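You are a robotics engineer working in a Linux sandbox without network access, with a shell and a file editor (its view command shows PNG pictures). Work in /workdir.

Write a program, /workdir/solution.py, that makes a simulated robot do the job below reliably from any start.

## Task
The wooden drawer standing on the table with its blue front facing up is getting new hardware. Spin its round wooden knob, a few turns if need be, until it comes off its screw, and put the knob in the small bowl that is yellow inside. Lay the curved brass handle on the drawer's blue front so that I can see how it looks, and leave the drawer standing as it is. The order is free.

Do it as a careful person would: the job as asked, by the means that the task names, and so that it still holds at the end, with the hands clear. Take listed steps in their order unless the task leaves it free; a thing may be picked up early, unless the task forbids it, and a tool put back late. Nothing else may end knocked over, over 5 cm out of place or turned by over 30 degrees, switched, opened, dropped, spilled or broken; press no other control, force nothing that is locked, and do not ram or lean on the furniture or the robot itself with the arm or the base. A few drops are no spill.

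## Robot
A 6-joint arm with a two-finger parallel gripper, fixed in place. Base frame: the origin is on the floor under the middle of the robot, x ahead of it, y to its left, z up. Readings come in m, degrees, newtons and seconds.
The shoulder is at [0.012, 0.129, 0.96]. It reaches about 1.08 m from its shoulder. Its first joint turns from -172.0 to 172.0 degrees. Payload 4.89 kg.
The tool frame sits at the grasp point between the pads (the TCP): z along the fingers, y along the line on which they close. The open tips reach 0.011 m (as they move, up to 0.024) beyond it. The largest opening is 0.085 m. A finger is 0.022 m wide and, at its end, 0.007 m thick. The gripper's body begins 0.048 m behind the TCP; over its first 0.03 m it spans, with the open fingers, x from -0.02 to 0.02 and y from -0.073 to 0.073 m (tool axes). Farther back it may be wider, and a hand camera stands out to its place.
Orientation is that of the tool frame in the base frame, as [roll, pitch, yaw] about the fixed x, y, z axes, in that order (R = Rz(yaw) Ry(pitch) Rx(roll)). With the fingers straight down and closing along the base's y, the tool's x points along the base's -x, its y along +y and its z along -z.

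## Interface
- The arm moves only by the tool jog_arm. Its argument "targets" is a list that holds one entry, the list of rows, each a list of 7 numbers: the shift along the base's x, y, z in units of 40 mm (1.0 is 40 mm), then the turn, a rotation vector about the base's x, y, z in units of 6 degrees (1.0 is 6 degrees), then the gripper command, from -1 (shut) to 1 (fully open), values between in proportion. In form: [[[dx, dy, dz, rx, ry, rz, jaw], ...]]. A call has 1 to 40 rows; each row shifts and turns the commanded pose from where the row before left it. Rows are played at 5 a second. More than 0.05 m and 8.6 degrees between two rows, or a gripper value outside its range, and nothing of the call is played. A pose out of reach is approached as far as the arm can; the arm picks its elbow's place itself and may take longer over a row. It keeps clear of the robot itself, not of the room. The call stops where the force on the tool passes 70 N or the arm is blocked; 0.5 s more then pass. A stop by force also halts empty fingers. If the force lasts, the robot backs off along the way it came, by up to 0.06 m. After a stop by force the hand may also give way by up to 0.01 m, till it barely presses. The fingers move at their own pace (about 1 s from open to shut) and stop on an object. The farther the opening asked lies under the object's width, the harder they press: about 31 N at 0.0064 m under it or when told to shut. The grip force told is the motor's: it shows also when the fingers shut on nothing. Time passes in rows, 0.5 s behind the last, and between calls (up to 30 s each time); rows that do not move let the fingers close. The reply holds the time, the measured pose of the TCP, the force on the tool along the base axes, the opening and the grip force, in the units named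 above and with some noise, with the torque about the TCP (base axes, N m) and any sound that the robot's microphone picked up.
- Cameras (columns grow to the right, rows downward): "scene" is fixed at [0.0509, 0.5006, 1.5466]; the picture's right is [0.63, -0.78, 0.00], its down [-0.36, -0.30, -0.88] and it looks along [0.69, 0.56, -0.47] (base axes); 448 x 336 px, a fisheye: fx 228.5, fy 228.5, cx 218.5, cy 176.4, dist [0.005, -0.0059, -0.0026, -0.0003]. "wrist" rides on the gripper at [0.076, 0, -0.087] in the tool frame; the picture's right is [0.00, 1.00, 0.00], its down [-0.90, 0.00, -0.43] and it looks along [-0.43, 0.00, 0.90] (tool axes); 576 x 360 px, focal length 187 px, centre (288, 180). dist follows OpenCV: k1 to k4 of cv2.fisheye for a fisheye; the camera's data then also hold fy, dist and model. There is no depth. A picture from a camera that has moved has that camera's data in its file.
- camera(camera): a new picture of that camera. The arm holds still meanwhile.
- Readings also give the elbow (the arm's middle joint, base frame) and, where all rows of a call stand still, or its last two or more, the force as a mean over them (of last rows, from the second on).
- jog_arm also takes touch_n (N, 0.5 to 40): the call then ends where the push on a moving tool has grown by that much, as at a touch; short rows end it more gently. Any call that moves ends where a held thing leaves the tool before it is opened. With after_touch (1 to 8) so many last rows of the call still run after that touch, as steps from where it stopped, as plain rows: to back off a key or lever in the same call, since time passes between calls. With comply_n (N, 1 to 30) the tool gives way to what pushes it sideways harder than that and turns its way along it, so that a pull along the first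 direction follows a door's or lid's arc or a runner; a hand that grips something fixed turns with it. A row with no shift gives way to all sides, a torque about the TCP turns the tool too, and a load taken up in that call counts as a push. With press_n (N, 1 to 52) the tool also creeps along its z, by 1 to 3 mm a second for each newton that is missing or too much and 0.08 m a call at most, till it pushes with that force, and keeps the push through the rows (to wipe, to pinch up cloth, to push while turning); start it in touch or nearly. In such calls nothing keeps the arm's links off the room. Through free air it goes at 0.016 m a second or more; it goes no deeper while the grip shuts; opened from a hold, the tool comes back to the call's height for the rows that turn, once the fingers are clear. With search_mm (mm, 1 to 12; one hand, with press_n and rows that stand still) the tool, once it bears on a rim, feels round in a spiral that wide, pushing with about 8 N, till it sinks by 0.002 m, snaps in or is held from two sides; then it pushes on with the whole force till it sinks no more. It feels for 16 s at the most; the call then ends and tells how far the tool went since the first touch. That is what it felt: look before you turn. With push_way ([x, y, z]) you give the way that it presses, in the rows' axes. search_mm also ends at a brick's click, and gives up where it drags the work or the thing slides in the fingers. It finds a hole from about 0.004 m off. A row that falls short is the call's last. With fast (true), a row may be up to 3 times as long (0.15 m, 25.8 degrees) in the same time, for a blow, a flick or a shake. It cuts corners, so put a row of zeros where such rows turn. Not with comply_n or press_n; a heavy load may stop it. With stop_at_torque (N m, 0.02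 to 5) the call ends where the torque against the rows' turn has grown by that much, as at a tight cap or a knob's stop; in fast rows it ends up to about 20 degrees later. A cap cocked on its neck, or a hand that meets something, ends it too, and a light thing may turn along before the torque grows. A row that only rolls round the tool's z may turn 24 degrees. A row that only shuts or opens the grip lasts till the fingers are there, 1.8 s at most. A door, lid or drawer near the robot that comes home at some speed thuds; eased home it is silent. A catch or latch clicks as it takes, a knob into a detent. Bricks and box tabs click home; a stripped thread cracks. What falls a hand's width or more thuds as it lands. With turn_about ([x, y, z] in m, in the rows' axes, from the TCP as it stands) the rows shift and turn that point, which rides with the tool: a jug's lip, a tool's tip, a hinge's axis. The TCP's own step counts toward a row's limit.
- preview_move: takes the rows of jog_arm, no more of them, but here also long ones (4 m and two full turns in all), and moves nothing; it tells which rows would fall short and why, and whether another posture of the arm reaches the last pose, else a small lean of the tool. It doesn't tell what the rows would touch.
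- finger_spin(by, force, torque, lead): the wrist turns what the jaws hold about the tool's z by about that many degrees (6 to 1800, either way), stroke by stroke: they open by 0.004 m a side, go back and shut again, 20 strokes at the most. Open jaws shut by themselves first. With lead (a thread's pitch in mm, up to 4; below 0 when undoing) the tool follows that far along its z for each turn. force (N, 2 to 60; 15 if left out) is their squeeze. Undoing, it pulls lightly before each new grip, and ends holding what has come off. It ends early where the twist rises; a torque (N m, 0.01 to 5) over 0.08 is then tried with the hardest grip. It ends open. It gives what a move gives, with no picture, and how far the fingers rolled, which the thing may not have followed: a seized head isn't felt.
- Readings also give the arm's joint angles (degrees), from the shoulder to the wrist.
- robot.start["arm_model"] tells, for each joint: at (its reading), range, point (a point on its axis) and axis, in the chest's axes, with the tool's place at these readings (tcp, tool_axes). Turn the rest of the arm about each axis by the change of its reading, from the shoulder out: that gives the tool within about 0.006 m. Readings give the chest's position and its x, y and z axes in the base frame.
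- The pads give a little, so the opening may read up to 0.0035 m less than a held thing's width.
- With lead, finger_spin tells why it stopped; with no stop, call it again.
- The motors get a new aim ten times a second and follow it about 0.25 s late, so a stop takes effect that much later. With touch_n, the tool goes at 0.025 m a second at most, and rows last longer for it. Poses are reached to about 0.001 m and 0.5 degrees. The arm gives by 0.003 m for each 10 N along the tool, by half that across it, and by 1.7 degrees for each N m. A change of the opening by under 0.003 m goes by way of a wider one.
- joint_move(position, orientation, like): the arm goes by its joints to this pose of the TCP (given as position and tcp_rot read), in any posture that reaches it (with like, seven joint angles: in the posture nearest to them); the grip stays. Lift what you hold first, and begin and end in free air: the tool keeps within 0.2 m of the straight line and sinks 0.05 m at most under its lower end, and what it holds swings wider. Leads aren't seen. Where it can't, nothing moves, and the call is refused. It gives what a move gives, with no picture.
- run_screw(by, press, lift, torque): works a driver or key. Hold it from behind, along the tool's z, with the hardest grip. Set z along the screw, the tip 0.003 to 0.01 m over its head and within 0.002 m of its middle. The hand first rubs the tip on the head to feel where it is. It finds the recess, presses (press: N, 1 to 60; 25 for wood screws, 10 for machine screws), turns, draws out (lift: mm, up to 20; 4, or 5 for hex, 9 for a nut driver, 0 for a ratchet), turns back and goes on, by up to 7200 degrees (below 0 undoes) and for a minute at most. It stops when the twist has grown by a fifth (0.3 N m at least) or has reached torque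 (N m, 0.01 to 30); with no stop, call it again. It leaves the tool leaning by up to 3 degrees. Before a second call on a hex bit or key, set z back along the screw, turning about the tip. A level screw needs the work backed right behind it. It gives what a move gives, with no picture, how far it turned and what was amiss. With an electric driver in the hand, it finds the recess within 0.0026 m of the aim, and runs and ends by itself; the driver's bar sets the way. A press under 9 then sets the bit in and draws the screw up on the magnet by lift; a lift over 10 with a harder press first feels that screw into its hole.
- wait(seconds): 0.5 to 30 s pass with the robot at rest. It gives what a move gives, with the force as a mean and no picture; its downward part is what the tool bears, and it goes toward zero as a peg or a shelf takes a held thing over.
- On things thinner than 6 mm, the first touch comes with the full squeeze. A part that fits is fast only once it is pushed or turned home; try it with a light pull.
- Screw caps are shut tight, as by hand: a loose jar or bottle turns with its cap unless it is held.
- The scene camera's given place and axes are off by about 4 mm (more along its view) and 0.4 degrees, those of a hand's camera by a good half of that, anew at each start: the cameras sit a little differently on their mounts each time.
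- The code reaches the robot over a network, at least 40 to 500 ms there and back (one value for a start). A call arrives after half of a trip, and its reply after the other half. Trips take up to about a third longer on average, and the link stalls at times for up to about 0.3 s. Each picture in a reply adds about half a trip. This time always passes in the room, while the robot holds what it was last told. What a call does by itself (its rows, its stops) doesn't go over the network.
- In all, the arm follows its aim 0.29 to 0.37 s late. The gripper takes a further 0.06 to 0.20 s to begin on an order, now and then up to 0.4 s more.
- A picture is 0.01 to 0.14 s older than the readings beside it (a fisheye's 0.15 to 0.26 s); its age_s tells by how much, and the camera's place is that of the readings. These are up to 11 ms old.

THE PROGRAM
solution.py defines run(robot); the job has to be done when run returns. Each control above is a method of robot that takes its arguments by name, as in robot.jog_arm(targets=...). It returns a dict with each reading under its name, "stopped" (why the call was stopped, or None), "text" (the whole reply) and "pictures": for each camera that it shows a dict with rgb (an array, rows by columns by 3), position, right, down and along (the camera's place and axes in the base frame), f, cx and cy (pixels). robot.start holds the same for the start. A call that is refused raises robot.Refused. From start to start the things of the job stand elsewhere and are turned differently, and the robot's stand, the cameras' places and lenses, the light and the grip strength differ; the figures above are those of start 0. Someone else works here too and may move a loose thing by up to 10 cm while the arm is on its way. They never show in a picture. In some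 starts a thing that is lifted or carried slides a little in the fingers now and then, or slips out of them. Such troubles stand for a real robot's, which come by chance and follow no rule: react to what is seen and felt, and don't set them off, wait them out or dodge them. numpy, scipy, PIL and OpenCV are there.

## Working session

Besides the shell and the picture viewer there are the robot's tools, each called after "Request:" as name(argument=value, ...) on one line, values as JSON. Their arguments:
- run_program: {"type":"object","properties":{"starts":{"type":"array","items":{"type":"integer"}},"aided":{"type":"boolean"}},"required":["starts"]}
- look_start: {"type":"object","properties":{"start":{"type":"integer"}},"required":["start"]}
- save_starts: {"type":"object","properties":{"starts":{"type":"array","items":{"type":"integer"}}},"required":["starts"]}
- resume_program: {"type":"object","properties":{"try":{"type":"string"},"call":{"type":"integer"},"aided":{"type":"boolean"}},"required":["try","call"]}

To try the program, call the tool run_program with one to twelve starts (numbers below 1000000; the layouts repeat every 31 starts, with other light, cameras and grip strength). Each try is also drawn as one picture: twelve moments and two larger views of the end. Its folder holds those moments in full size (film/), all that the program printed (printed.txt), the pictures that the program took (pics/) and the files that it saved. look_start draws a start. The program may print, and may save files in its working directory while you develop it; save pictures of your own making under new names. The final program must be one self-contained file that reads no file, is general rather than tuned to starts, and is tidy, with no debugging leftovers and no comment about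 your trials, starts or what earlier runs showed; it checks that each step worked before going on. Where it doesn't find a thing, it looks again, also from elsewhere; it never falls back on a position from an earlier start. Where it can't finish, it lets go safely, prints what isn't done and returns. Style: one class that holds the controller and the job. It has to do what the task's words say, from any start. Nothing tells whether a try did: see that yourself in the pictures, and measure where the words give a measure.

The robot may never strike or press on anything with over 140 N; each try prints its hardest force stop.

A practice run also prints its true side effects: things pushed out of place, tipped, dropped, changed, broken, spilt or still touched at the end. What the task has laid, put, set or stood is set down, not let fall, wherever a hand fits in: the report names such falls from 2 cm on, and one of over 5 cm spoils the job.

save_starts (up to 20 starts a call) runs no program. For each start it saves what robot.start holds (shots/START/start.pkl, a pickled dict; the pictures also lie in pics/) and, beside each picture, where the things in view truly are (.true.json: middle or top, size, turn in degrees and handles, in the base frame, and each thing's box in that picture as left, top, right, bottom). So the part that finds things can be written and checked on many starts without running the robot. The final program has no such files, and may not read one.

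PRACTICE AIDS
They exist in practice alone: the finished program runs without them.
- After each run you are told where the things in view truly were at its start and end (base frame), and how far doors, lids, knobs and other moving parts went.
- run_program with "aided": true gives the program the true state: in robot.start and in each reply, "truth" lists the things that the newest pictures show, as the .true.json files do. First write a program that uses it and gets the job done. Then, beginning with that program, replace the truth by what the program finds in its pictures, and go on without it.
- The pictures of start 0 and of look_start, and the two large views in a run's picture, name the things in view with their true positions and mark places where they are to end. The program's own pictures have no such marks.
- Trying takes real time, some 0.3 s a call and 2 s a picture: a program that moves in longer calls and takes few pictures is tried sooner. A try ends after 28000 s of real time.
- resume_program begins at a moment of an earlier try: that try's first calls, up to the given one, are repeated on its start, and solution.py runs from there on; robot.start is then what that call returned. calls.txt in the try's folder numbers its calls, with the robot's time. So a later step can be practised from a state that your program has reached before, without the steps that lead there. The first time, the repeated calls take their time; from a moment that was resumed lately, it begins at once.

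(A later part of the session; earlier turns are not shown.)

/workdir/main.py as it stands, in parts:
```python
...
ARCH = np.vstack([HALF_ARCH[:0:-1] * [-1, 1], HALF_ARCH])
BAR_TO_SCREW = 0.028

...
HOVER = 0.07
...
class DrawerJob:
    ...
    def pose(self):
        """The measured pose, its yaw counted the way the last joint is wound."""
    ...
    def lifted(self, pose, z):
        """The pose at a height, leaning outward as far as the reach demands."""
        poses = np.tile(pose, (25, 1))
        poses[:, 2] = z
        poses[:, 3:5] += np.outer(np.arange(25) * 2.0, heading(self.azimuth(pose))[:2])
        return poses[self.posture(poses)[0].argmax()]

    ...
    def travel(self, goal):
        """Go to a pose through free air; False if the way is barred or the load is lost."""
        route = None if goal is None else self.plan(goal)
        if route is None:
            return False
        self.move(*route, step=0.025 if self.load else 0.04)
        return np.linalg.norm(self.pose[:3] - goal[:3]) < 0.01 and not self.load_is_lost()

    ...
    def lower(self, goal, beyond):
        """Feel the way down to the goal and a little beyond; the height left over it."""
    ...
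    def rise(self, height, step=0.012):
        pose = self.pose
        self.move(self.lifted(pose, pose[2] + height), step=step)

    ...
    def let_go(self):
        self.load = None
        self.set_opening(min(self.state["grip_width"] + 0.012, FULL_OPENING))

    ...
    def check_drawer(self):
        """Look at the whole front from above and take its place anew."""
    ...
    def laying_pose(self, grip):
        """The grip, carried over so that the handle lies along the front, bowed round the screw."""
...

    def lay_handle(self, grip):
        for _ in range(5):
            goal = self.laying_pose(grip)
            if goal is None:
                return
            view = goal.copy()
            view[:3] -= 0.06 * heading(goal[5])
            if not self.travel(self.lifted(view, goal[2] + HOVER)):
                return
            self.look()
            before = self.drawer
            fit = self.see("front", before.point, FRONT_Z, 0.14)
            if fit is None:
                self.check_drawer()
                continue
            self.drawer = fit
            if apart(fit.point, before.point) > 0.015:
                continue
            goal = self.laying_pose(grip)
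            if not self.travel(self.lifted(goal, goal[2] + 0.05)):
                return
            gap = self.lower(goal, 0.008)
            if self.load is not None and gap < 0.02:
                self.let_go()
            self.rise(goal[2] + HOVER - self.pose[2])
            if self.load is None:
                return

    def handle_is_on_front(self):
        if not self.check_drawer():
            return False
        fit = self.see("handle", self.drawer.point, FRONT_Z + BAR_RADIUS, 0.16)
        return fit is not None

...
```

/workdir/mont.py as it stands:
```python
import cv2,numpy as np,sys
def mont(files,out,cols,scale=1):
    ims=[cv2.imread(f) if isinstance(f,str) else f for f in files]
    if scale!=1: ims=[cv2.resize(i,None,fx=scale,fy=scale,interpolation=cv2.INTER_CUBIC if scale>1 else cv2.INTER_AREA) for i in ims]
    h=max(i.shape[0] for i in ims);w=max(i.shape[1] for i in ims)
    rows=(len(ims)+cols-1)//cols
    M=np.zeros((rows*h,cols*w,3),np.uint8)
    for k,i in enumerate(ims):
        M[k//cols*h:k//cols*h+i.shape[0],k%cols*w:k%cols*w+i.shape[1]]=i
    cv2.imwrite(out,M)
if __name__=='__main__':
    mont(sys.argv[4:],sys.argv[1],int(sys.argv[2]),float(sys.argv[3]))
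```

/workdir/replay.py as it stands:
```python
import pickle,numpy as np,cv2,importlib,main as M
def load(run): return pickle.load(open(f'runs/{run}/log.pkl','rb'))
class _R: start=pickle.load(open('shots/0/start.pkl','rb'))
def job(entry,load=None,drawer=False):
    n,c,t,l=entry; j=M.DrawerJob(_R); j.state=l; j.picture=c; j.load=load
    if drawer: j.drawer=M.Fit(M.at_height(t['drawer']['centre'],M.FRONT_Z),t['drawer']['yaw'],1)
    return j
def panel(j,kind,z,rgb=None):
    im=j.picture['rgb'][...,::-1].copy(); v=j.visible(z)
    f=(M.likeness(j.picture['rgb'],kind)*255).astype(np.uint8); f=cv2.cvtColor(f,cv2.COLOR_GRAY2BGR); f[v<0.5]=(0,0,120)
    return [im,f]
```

```bash
cd /workdir && sed -n 325,392p main.py; cat runs/007_start13/printed.txt | cut -c1-260
```

```text
        poses = np.tile(pose, (25, 1))
        poses[:, 2] = z
        poses[:, 3:5] += np.outer(np.arange(25) * 2.0, heading(self.azimuth(pose))[:2])
        return poses[self.posture(poses)[0].argmax()]

    def plan(self, goal):
        """Waypoints to the goal: straight if there is room, else over the drawer."""
        start = self.pose
        wanted = min(ROOM, self.clearance(np.array([start, goal]), self.opening).min() - 0.002)
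        routes = [[start, goal]]
        for first, last in product((0.3, 0.15, 0.0), (0.4, 0.55, 0.7, 0.85, 1.0)):
            turns = [start + share * (goal - start) for share in (first, last)]
            for pose, yaw in zip(turns, (start[5], goal[5])):
                pose[5] = yaw
            routes.append([start, *(self.lifted(p, max(p[2], TRAVEL_Z)) for p in turns), goal])
        routes.sort(key=lambda route: np.linalg.norm(np.diff(route, axis=0)[:, :3], axis=1).sum())
        gaps = np.array([self.clearance(interpolate(route, 0.01), self.opening).min()
                         for route in routes])
        if gaps.max() < min(wanted, 0.003):
            return None
        return routes[np.argmax(np.minimum(gaps, wanted))][1:]

    # ------------------------------------------------------------------ moving and gripping

    def jog(self, steps, **options):
        """Play rows at the present opening; False if the robot cut them short."""
        jaw = 2 * self.opening / FULL_OPENING - 1
        rows = [[*map(float, step), jaw] for step in steps]
        for first in range(0, len(rows), 40):
            self.state = self.robot.jog_arm(targets=[rows[first:first + 40]], **options)
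            if self.state["stopped"] or "out of reach" in self.state["text"]:
                return False
        return True

    def move(self, *waypoints, step=0.03, **options):
        path = interpolate([self.pose, *waypoints], step)
        rotations = rotation_of(path)
        turns = (rotations[1:] * rotations[:-1].inv()).as_rotvec(degrees=True)
        return self.jog(np.c_[np.diff(path[:, :3], axis=0) / 0.04, turns / 6], **options)

    def travel(self, goal):
        """Go to a pose through free air; False if the way is barred or the load is lost."""
        route = None if goal is None else self.plan(goal)
        if route is None:
            return False
        self.move(*route, step=0.025 if self.load else 0.04)
        return np.linalg.norm(self.pose[:3] - goal[:3]) < 0.01 and not self.load_is_lost()

    def settle(self, goal, tolerance):
        """Take up the play of the joints until the TCP stands on the goal."""
        for _ in range(4):
            if np.linalg.norm(self.pose[:3] - goal[:3]) < tolerance:
                break
            self.move(goal)

    def lower(self, goal, beyond):
        """Feel the way down to the goal and a little beyond; the height left over it."""
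        if self.move(raised(goal, 0.016), step=0.005, touch_n=5):
            self.settle(raised(goal, 0.016), 0.0015)
        for force in (2, 4):
            self.move(raised(goal, -beyond), step=0.001, touch_n=force)
            if self.pose[2] - goal[2] < 0.005 or self.load_is_lost():
                break
        return self.pose[2] - goal[2]

    def rise(self, height, step=0.012):
        pose = self.pose
        self.move(self.lifted(pose, pose[2] + height), step=step)
1 jog_arm 19  t=5 [0.3517, 0.6884, 1.2423] [ 180.   20. -113.] q 52.3 -11.0 F [0.7, 0.0, -0.1] w 0.0854 0.1  
2 camera #0
   fit front [0.5932 0.5412 0.96  ] 68.0 score 0.76 ('err', array([-4.8, -7.8]), -113.0)
3 jog_arm 8  t=8 [0.5647, 0.5134, 1.1449] [ 180.   12. -134.] q 65.6 -11.5 F [-1.2, -0.3, 0.2] w 0.0854 0.0  
4 camera #1
   fit front [0.5913 0.5444 0.96  ] 67.1 score 0.88 ('err', array([-6.7, -4.6]), -113.0)
   fit bowl [0.4513 0.6894 0.805 ] 0.0 score 0.90 ('err', array([-5.7, -5.6]), -51.0)
   fit handle [0.9075 0.2497 0.7648] 339.2 score 0.69 ('err', array([ -3.5, -10.3]), -19.0)
5 jog_arm 14  t=12 [0.5921, 0.5439, 1.0401] [-180.    0.  -54.] q 55.3 -90.1 F [0.0, 1.0, -0.2] w 0.0854 0.0  
6 camera #2
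   fit knob [0.5976 0.5446 0.982 ] 0.0 score 0.85 ('err', array([-0.4, -4.4]), -113.0)
7 jog_arm 26  t=19 [0.5918, 0.5439, 1.0405] [-180.    0.  126.] q 55.1 89.9 F [0.0, -0.1, -0.2] w 0.0854 0.0  
8 camera #3
   fit knob [0.595  0.5516 0.982 ] 0.0 score 0.79 ('err', array([-3. ,  2.6]), -113.0)
9 jog_arm 1  t=21 [0.5918, 0.5439, 1.0406] [-180.    0.  126.] q 55.1 89.8 F [0.1, 0.8, -0.4] w 0.0604 0.0  
10 jog_arm 1  t=22 [0.5964, 0.5478, 1.0223] [-180.    0.  126.] q 55.8 89.8 F [0.4, -0.3, 0.7] w 0.0604 0.0  
11 jog_arm 7 4 t=24 [0.5963, 0.5484, 0.9922] [-180.    0.  126.] q 59.4 89.9 F [-0.1, 1.0, 0.8] w 0.0604 0.1  
12 camera #4
   fit knob [0.5963 0.5489 0.982 ] 0.0 score 0.71 ('err', array([-1.7, -0.1]), -113.0)
13 finger_spin   t=96 [0.5963, 0.549, 0.9963] [180.   0.   5.] q 58.1 -149.4 F [0.1, 0.7, 0.6] w 0.0481 0.1 ['fingers rolled: -960.0', 'strokes: 6'] 
14 finger_spin   t=161 [0.5967, 0.5491, 0.9984] [180.  -0.   5.] q 58.4 -149.2 F [-0.1, -0.7, 0.3] w 0.0481 0.1 ['fingers rolled: -720.0', 'strokes: 5'] 
   TRUTH knob [0.596, 0.549, 0.979] -> [0.596, 0.549, 0.985] -52.0 0
15 finger_spin   t=209 [0.5962, 0.5486, 1.0059] [-180.   -0.    5.] q 58.3 -149.4 F [-0.8, -0.1, -0.5] w 0.0325 32.6 ['fingers rolled: -540.0', 'strokes: 4', 'stopped: it has come off its thread and is still held'] 
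16 jog_arm 1  t=210 [0.5962, 0.5486, 1.0059] [-180.   -0.    5.] q 58.3 -149.4 F [0.0, 1.8, -0.6] w 0.0325 32.7  
17 jog_arm 2  t=212 [0.5962, 0.5486, 1.0059] [-180.   -0.    5.] q 58.3 -149.4 F [-0.8, 0.5, -0.5] w 0.0325 33.2  
18 jog_arm 6  t=214 [0.5965, 0.5484, 1.0406] [-180.   -0.    5.] q 53.8 -149.4 F [-0.1, 0.6, 0.5] w 0.0325 32.6  ('LOAD', array([ -1.,   1., -21.]), 0)
19 jog_arm 30  t=221 [0.4511, 0.6903, 0.8786] [ 180.    0. -120.] q 62.1 -9.7 F [-0.7, -1.2, -0.5] w 0.0325 33.1  ('LOAD', array([ -0.,   1., -22.]), 1)
20 camera #5
   fit bowl [0.4555 0.6924 0.805 ] 0.0 score 0.93 ('err', array([-1.5, -2.6]), -51.0)
21 jog_arm 13 5 t=225 [0.4557, 0.6922, 0.8154] [ 180.    0. -120.] q 64.1 -9.9 F [-0.5, 0.3, -1.2] w 0.0325 32.9  ('LOAD', array([  0.,   1., -21.]), 1)
22 jog_arm 29 2 t=228 [0.4551, 0.6922, 0.8032] [ 180.    0. -120.] q 64.7 -9.8 F [-0.3, -0.2, 0.0] w 0.0325 32.8 ["stopped in row 15: the force on the tool changed by as much as was asked; the commanded pose now lies on the row's line, as far along as the tool
23 jog_arm 1  t=230 [0.455, 0.6922, 0.8031] [-180.   -0. -120.] q 64.3 -9.7 F [1.2, 0.2, 0.0] w 0.0445 0.1  
24 jog_arm 7  t=232 [0.4553, 0.6922, 0.8789] [-180.   -0. -120.] q 60.7 -9.7 F [-0.3, 0.5, 0.6] w 0.0453 0.0  
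25 jog_arm 1  t=234 [0.4553, 0.6922, 0.8788] [-180.   -0. -120.] q 60.7 -9.7 F [-0.4, 0.2, 0.0] w 0.0852 0.1  
26 jog_arm 22  t=239 [0.8682, 0.2381, 1.0571] [ 180.    8. -164.] q 39.6 -9.3 F [0.3, 0.3, -0.5] w 0.0852 0.0  
27 camera #6
   fit handle [0.9075 0.2569 0.7648] 340.8 score 0.73 ('err', array([-3.5, -3.1]), -19.0)
28 jog_arm 1  t=241 [0.8682, 0.2381, 1.0571] [ 180.    8. -164.] q 39.7 -9.4 F [-0.6, -0.6, -0.4] w 0.0699 0.0  
29 jog_arm 6  t=244 [0.9126, 0.2729, 0.8543] [-180.   -0.  161.] q 25.4 28.4 F [-0.6, 0.1, -0.5] w 0.0699 0.1  
30 camera #7
   fit handle [0.9093 0.2574 0.7648] 340.8 score 0.86 ('err', array([-1.7, -2.6]), -19.0)
31 jog_arm 1  t=246 [0.9126, 0.2729, 0.8544] [180.   0. 161.] q 25.6 28.3 F [-0.6, 0.0, -0.1] w 0.0264 0.1  
32 jog_arm 2  t=247 [0.9156, 0.2739, 0.8239] [180.   0. 161.] q 26.6 28.4 F [0.5, 0.4, -0.7] w 0.0264 0.0  
33 jog_arm 5 5 t=249 [0.9143, 0.2737, 0.8003] [-180.   -0.  161.] q 27.9 28.4 F [-0.5, 0.2, 0.1] w 0.0264 0.1  
34 jog_arm 25 2 t=254 [0.9141, 0.2729, 0.784] [-180.   -0.  161.] q 29.0 28.3 F [0.8, 0.5, 0.3] w 0.0264 0.1 ["stopped in row 20: the force on the tool changed by as much as was asked; the commanded pose now lies on the row's line, as far along as the tool got
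35 jog_arm 1  t=255 [0.914, 0.2731, 0.784] [-180.   -0.  161.] q 29.0 28.4 F [-0.2, -0.2, 1.5] w 0.0264 0.1  
36 jog_arm 1  t=257 [0.9138, 0.273, 0.7844] [180.   0. 161.] q 30.3 28.3 F [-0.2, -0.2, 0.6] w 0.0096 33.0  
37 jog_arm 2  t=258 [0.9138, 0.273, 0.7844] [180.   0. 161.] q 30.3 28.3 F [-0.3, -0.8, 1.8] w 0.0096 33.2  
38 jog_arm 9  t=261 [0.914, 0.2729, 0.8546] [180.   0. 161.] q 24.9 28.3 F [0.4, -0.5, -1.4] w 0.0096 33.0  ('LOAD', array([ -3., -14., -20.]), 0)
39 jog_arm 24  t=266 [0.5424, 0.4984, 1.0536] [-180.   -1. -113.] q 69.3 -32.2 F [0.6, -1.3, -0.1] w 0.0096 33.0  ('LOAD', array([ 14.,  -4., -20.]), 1)
40 camera #8
   fit front [0.598  0.5351 0.96  ] 61.8 score 0.62 ('err', array([  1. , -13.9]), -113.0)
41 jog_arm 4  t=269 [0.5636, 0.5169, 1.1462] [-180.   12. -134.] q 65.1 -11.0 F [0.0, -0.3, 0.4] w 0.0096 32.6  ('LOAD', array([ 14.,  -6., -18.]), 12)
42 camera #9
   fit front [0.5932 0.5463 0.96  ] 67.1 score 0.82 ('err', array([-3.8, -2.7]), -113.0)
43 jog_arm 7  t=271 [0.544, 0.5011, 1.054] [-180.   -0. -113.] q 68.8 -32.3 F [-1.1, 0.6, -1.4] w 0.0096 32.7  ('LOAD', array([ 14.,  -4., -19.]), 0)
44 camera #10
   fit front [0.5967 0.5345 0.96  ] 62.7 score 0.64 ('err', array([ -0.3, -14.5]), -113.0)
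45 jog_arm 4  t=274 [0.5649, 0.5173, 1.1453] [ 180.   12. -134.] q 64.7 -11.4 F [0.1, -1.0, -1.4] w 0.0096 33.0  ('LOAD', array([ 14.,  -6., -18.]), 12)
46 camera #11
   fit front [0.5932 0.5451 0.96  ] 67.1 score 0.82 ('err', array([-3.8, -3.9]), -113.0)
47 jog_arm 4  t=276 [0.5447, 0.5008, 1.0535] [-180.   -0. -113.] q 68.8 -32.1 F [-0.4, -0.2, -0.3] w 0.0096 32.5  ('LOAD', array([ 13.,  -4., -20.]), 0)
48 camera #12
   fit front [0.5967 0.5332 0.96  ] 61.8 score 0.63 ('err', array([ -0.3, -15.8]), -113.0)
49 jog_arm 4  t=278 [0.5651, 0.5157, 1.1472] [-180.   12. -134.] q 65.0 -11.2 F [0.3, 0.1, -1.0] w 0.0096 32.6  ('LOAD', array([ 14.,  -6., -19.]), 12)
50 camera #13
   fit front [0.5932 0.5463 0.96  ] 67.1 score 0.82 ('err', array([-3.8, -2.7]), -113.0)
51 jog_arm 9  t=282 [0.5443, 0.5014, 1.0536] [-180.   -0. -113.] q 68.4 -32.1 F [-0.4, 0.4, -0.4] w 0.0096 32.7  ('LOAD', array([ 14.,  -4., -20.]), 1)
52 camera #14
   fit front [0.5967 0.5332 0.96  ] 61.8 score 0.65 ('err', array([ -0.3, -15.8]), -113.0)
53 jog_arm 3  t=284 [0.5731, 0.5465, 1.0343] [-180.   -0. -118.] q 58.9 -25.5 F [-0.3, 0.3, -0.4] w 0.0096 32.2  ('LOAD', array([ 13.,  -5., -19.]), 1)
54 jog_arm 7 5 t=286 [0.5714, 0.5448, 0.9999] [-180.   -0. -118.] q 63.4 -25.0 F [0.0, -0.4, -0.8] w 0.0096 32.6  ('LOAD', array([ 14.,  -6., -19.]), 1)
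55 jog_arm 24 2 t=290 [0.5716, 0.5448, 0.9846] [-180.   -0. -118.] q 64.5 -25.1 F [0.5, 0.1, 0.6] w 0.0096 32.6 ["stopped in row 18: the force on the tool changed by as much as was asked; the commanded pose now lies on the row's line, as far along as the tool 
56 jog_arm 1  t=292 [0.5716, 0.5448, 0.9846] [-180.   -0. -118.] q 64.5 -25.1 F [0.0, -0.4, 0.4] w 0.0223 0.0  
57 jog_arm 6  t=294 [0.5715, 0.5449, 1.0546] [-180.   -0. -118.] q 56.2 -25.1 F [-0.3, -0.9, -1.4] w 0.0223 0.0  
58 jog_arm 1  t=296 [0.5714, 0.5449, 1.0544] [-180.   -0. -118.] q 56.2 -25.1 F [0.4, 0.0, 0.2] w 0.0853 0.1  
59 jog_arm 3  t=297 [0.5686, 0.5049, 1.1461] [ 180.   12. -135.] q 66.1 -11.4 F [-0.1, -0.8, 0.4] w 0.0853 0.1  
60 camera #15
   fit front [0.5935 0.546  0.96  ] 67.1 score 0.87 ('err', array([-3.5, -3. ]), -113.0)
   fit handle [0.5845 0.5361 0.9648] 60.8 score 0.88 ('err', array([-0.5, -2.9]), 62.0)
....................................................................................................................................................................................................................................................................
```

```bash
cd /workdir && cat > t1.py <<'E'
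from replay import *
from mont import mont
L=load('007_start13')
ims=[]
for i,ld in ((8,'handle'),(9,'handle'),(5,'knob')):
    j=job(L[i],ld); ims+=panel(j,'front' if ld=='handle' else 'bowl',M.FRONT_Z)
mont(ims,'v/a.png',2,1.3)
E
python3 t1.py
```

```text
(no output)
```

View /workdir/v/a.png

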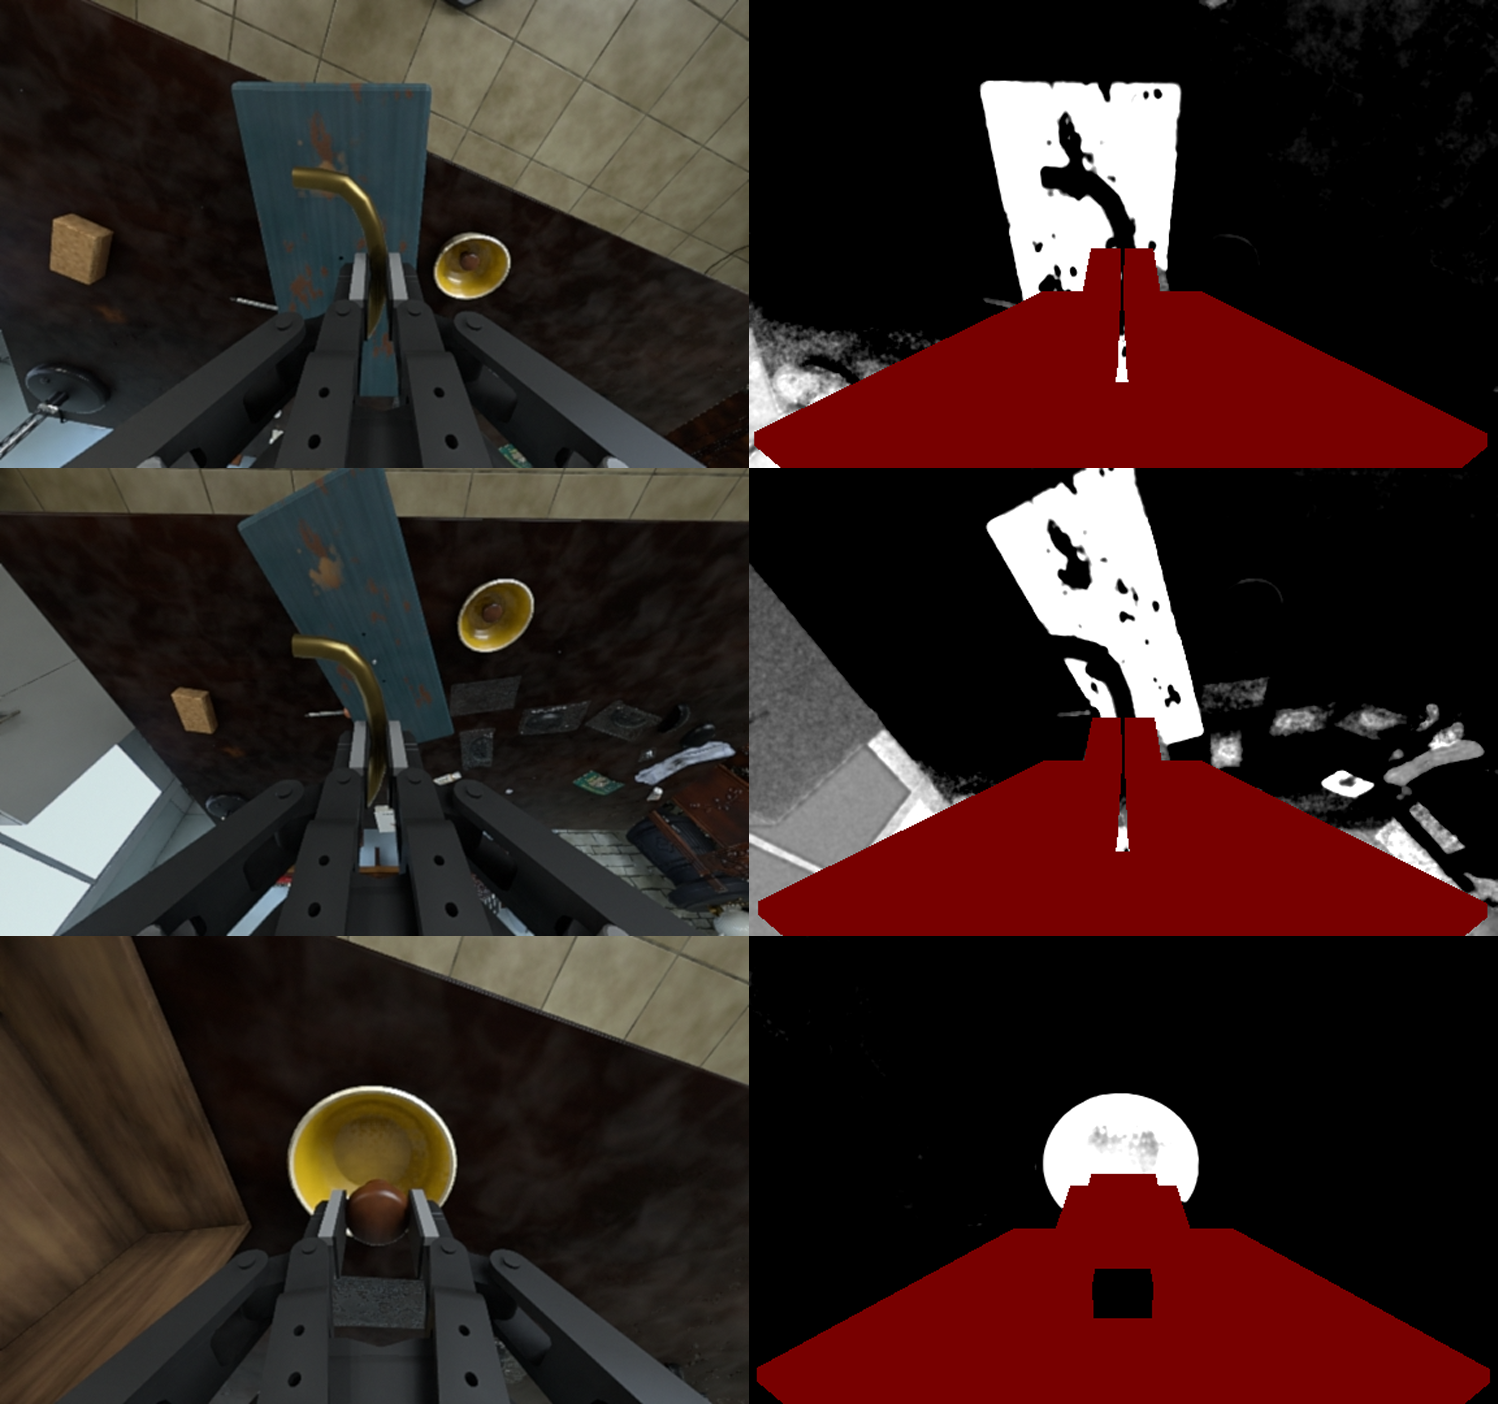

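```bash
cd /workdir && python3 - <<'E'
s=open('main.py').read()
a=s.index("    def lay_handle(self, grip):"); b=s.index("    def handle_is_on_front")
s=s[:a]+'''    def lay_handle(self, grip):
        for _ in range(4):
            goal = self.laying_pose(grip) if self.check_drawer() else None
            if goal is not None and self.travel(self.lifted(goal, goal[2] + 0.05)):
                gap = self.lower(goal, 0.008)
                if self.load is not None and -0.006 < gap < 0.02:
                    self.let_go()
                self.rise(goal[2] + HOVER - self.pose[2])
            if self.load is None:
                return

'''+s[b:]
s=s.replace("BAR_TO_SCREW = 0.028","BAR_TO_SCREW = 0.034")
open('main.py','w').write(s)
E
cat main.py devtail.py > solution.py
```

```text
(no output)
```

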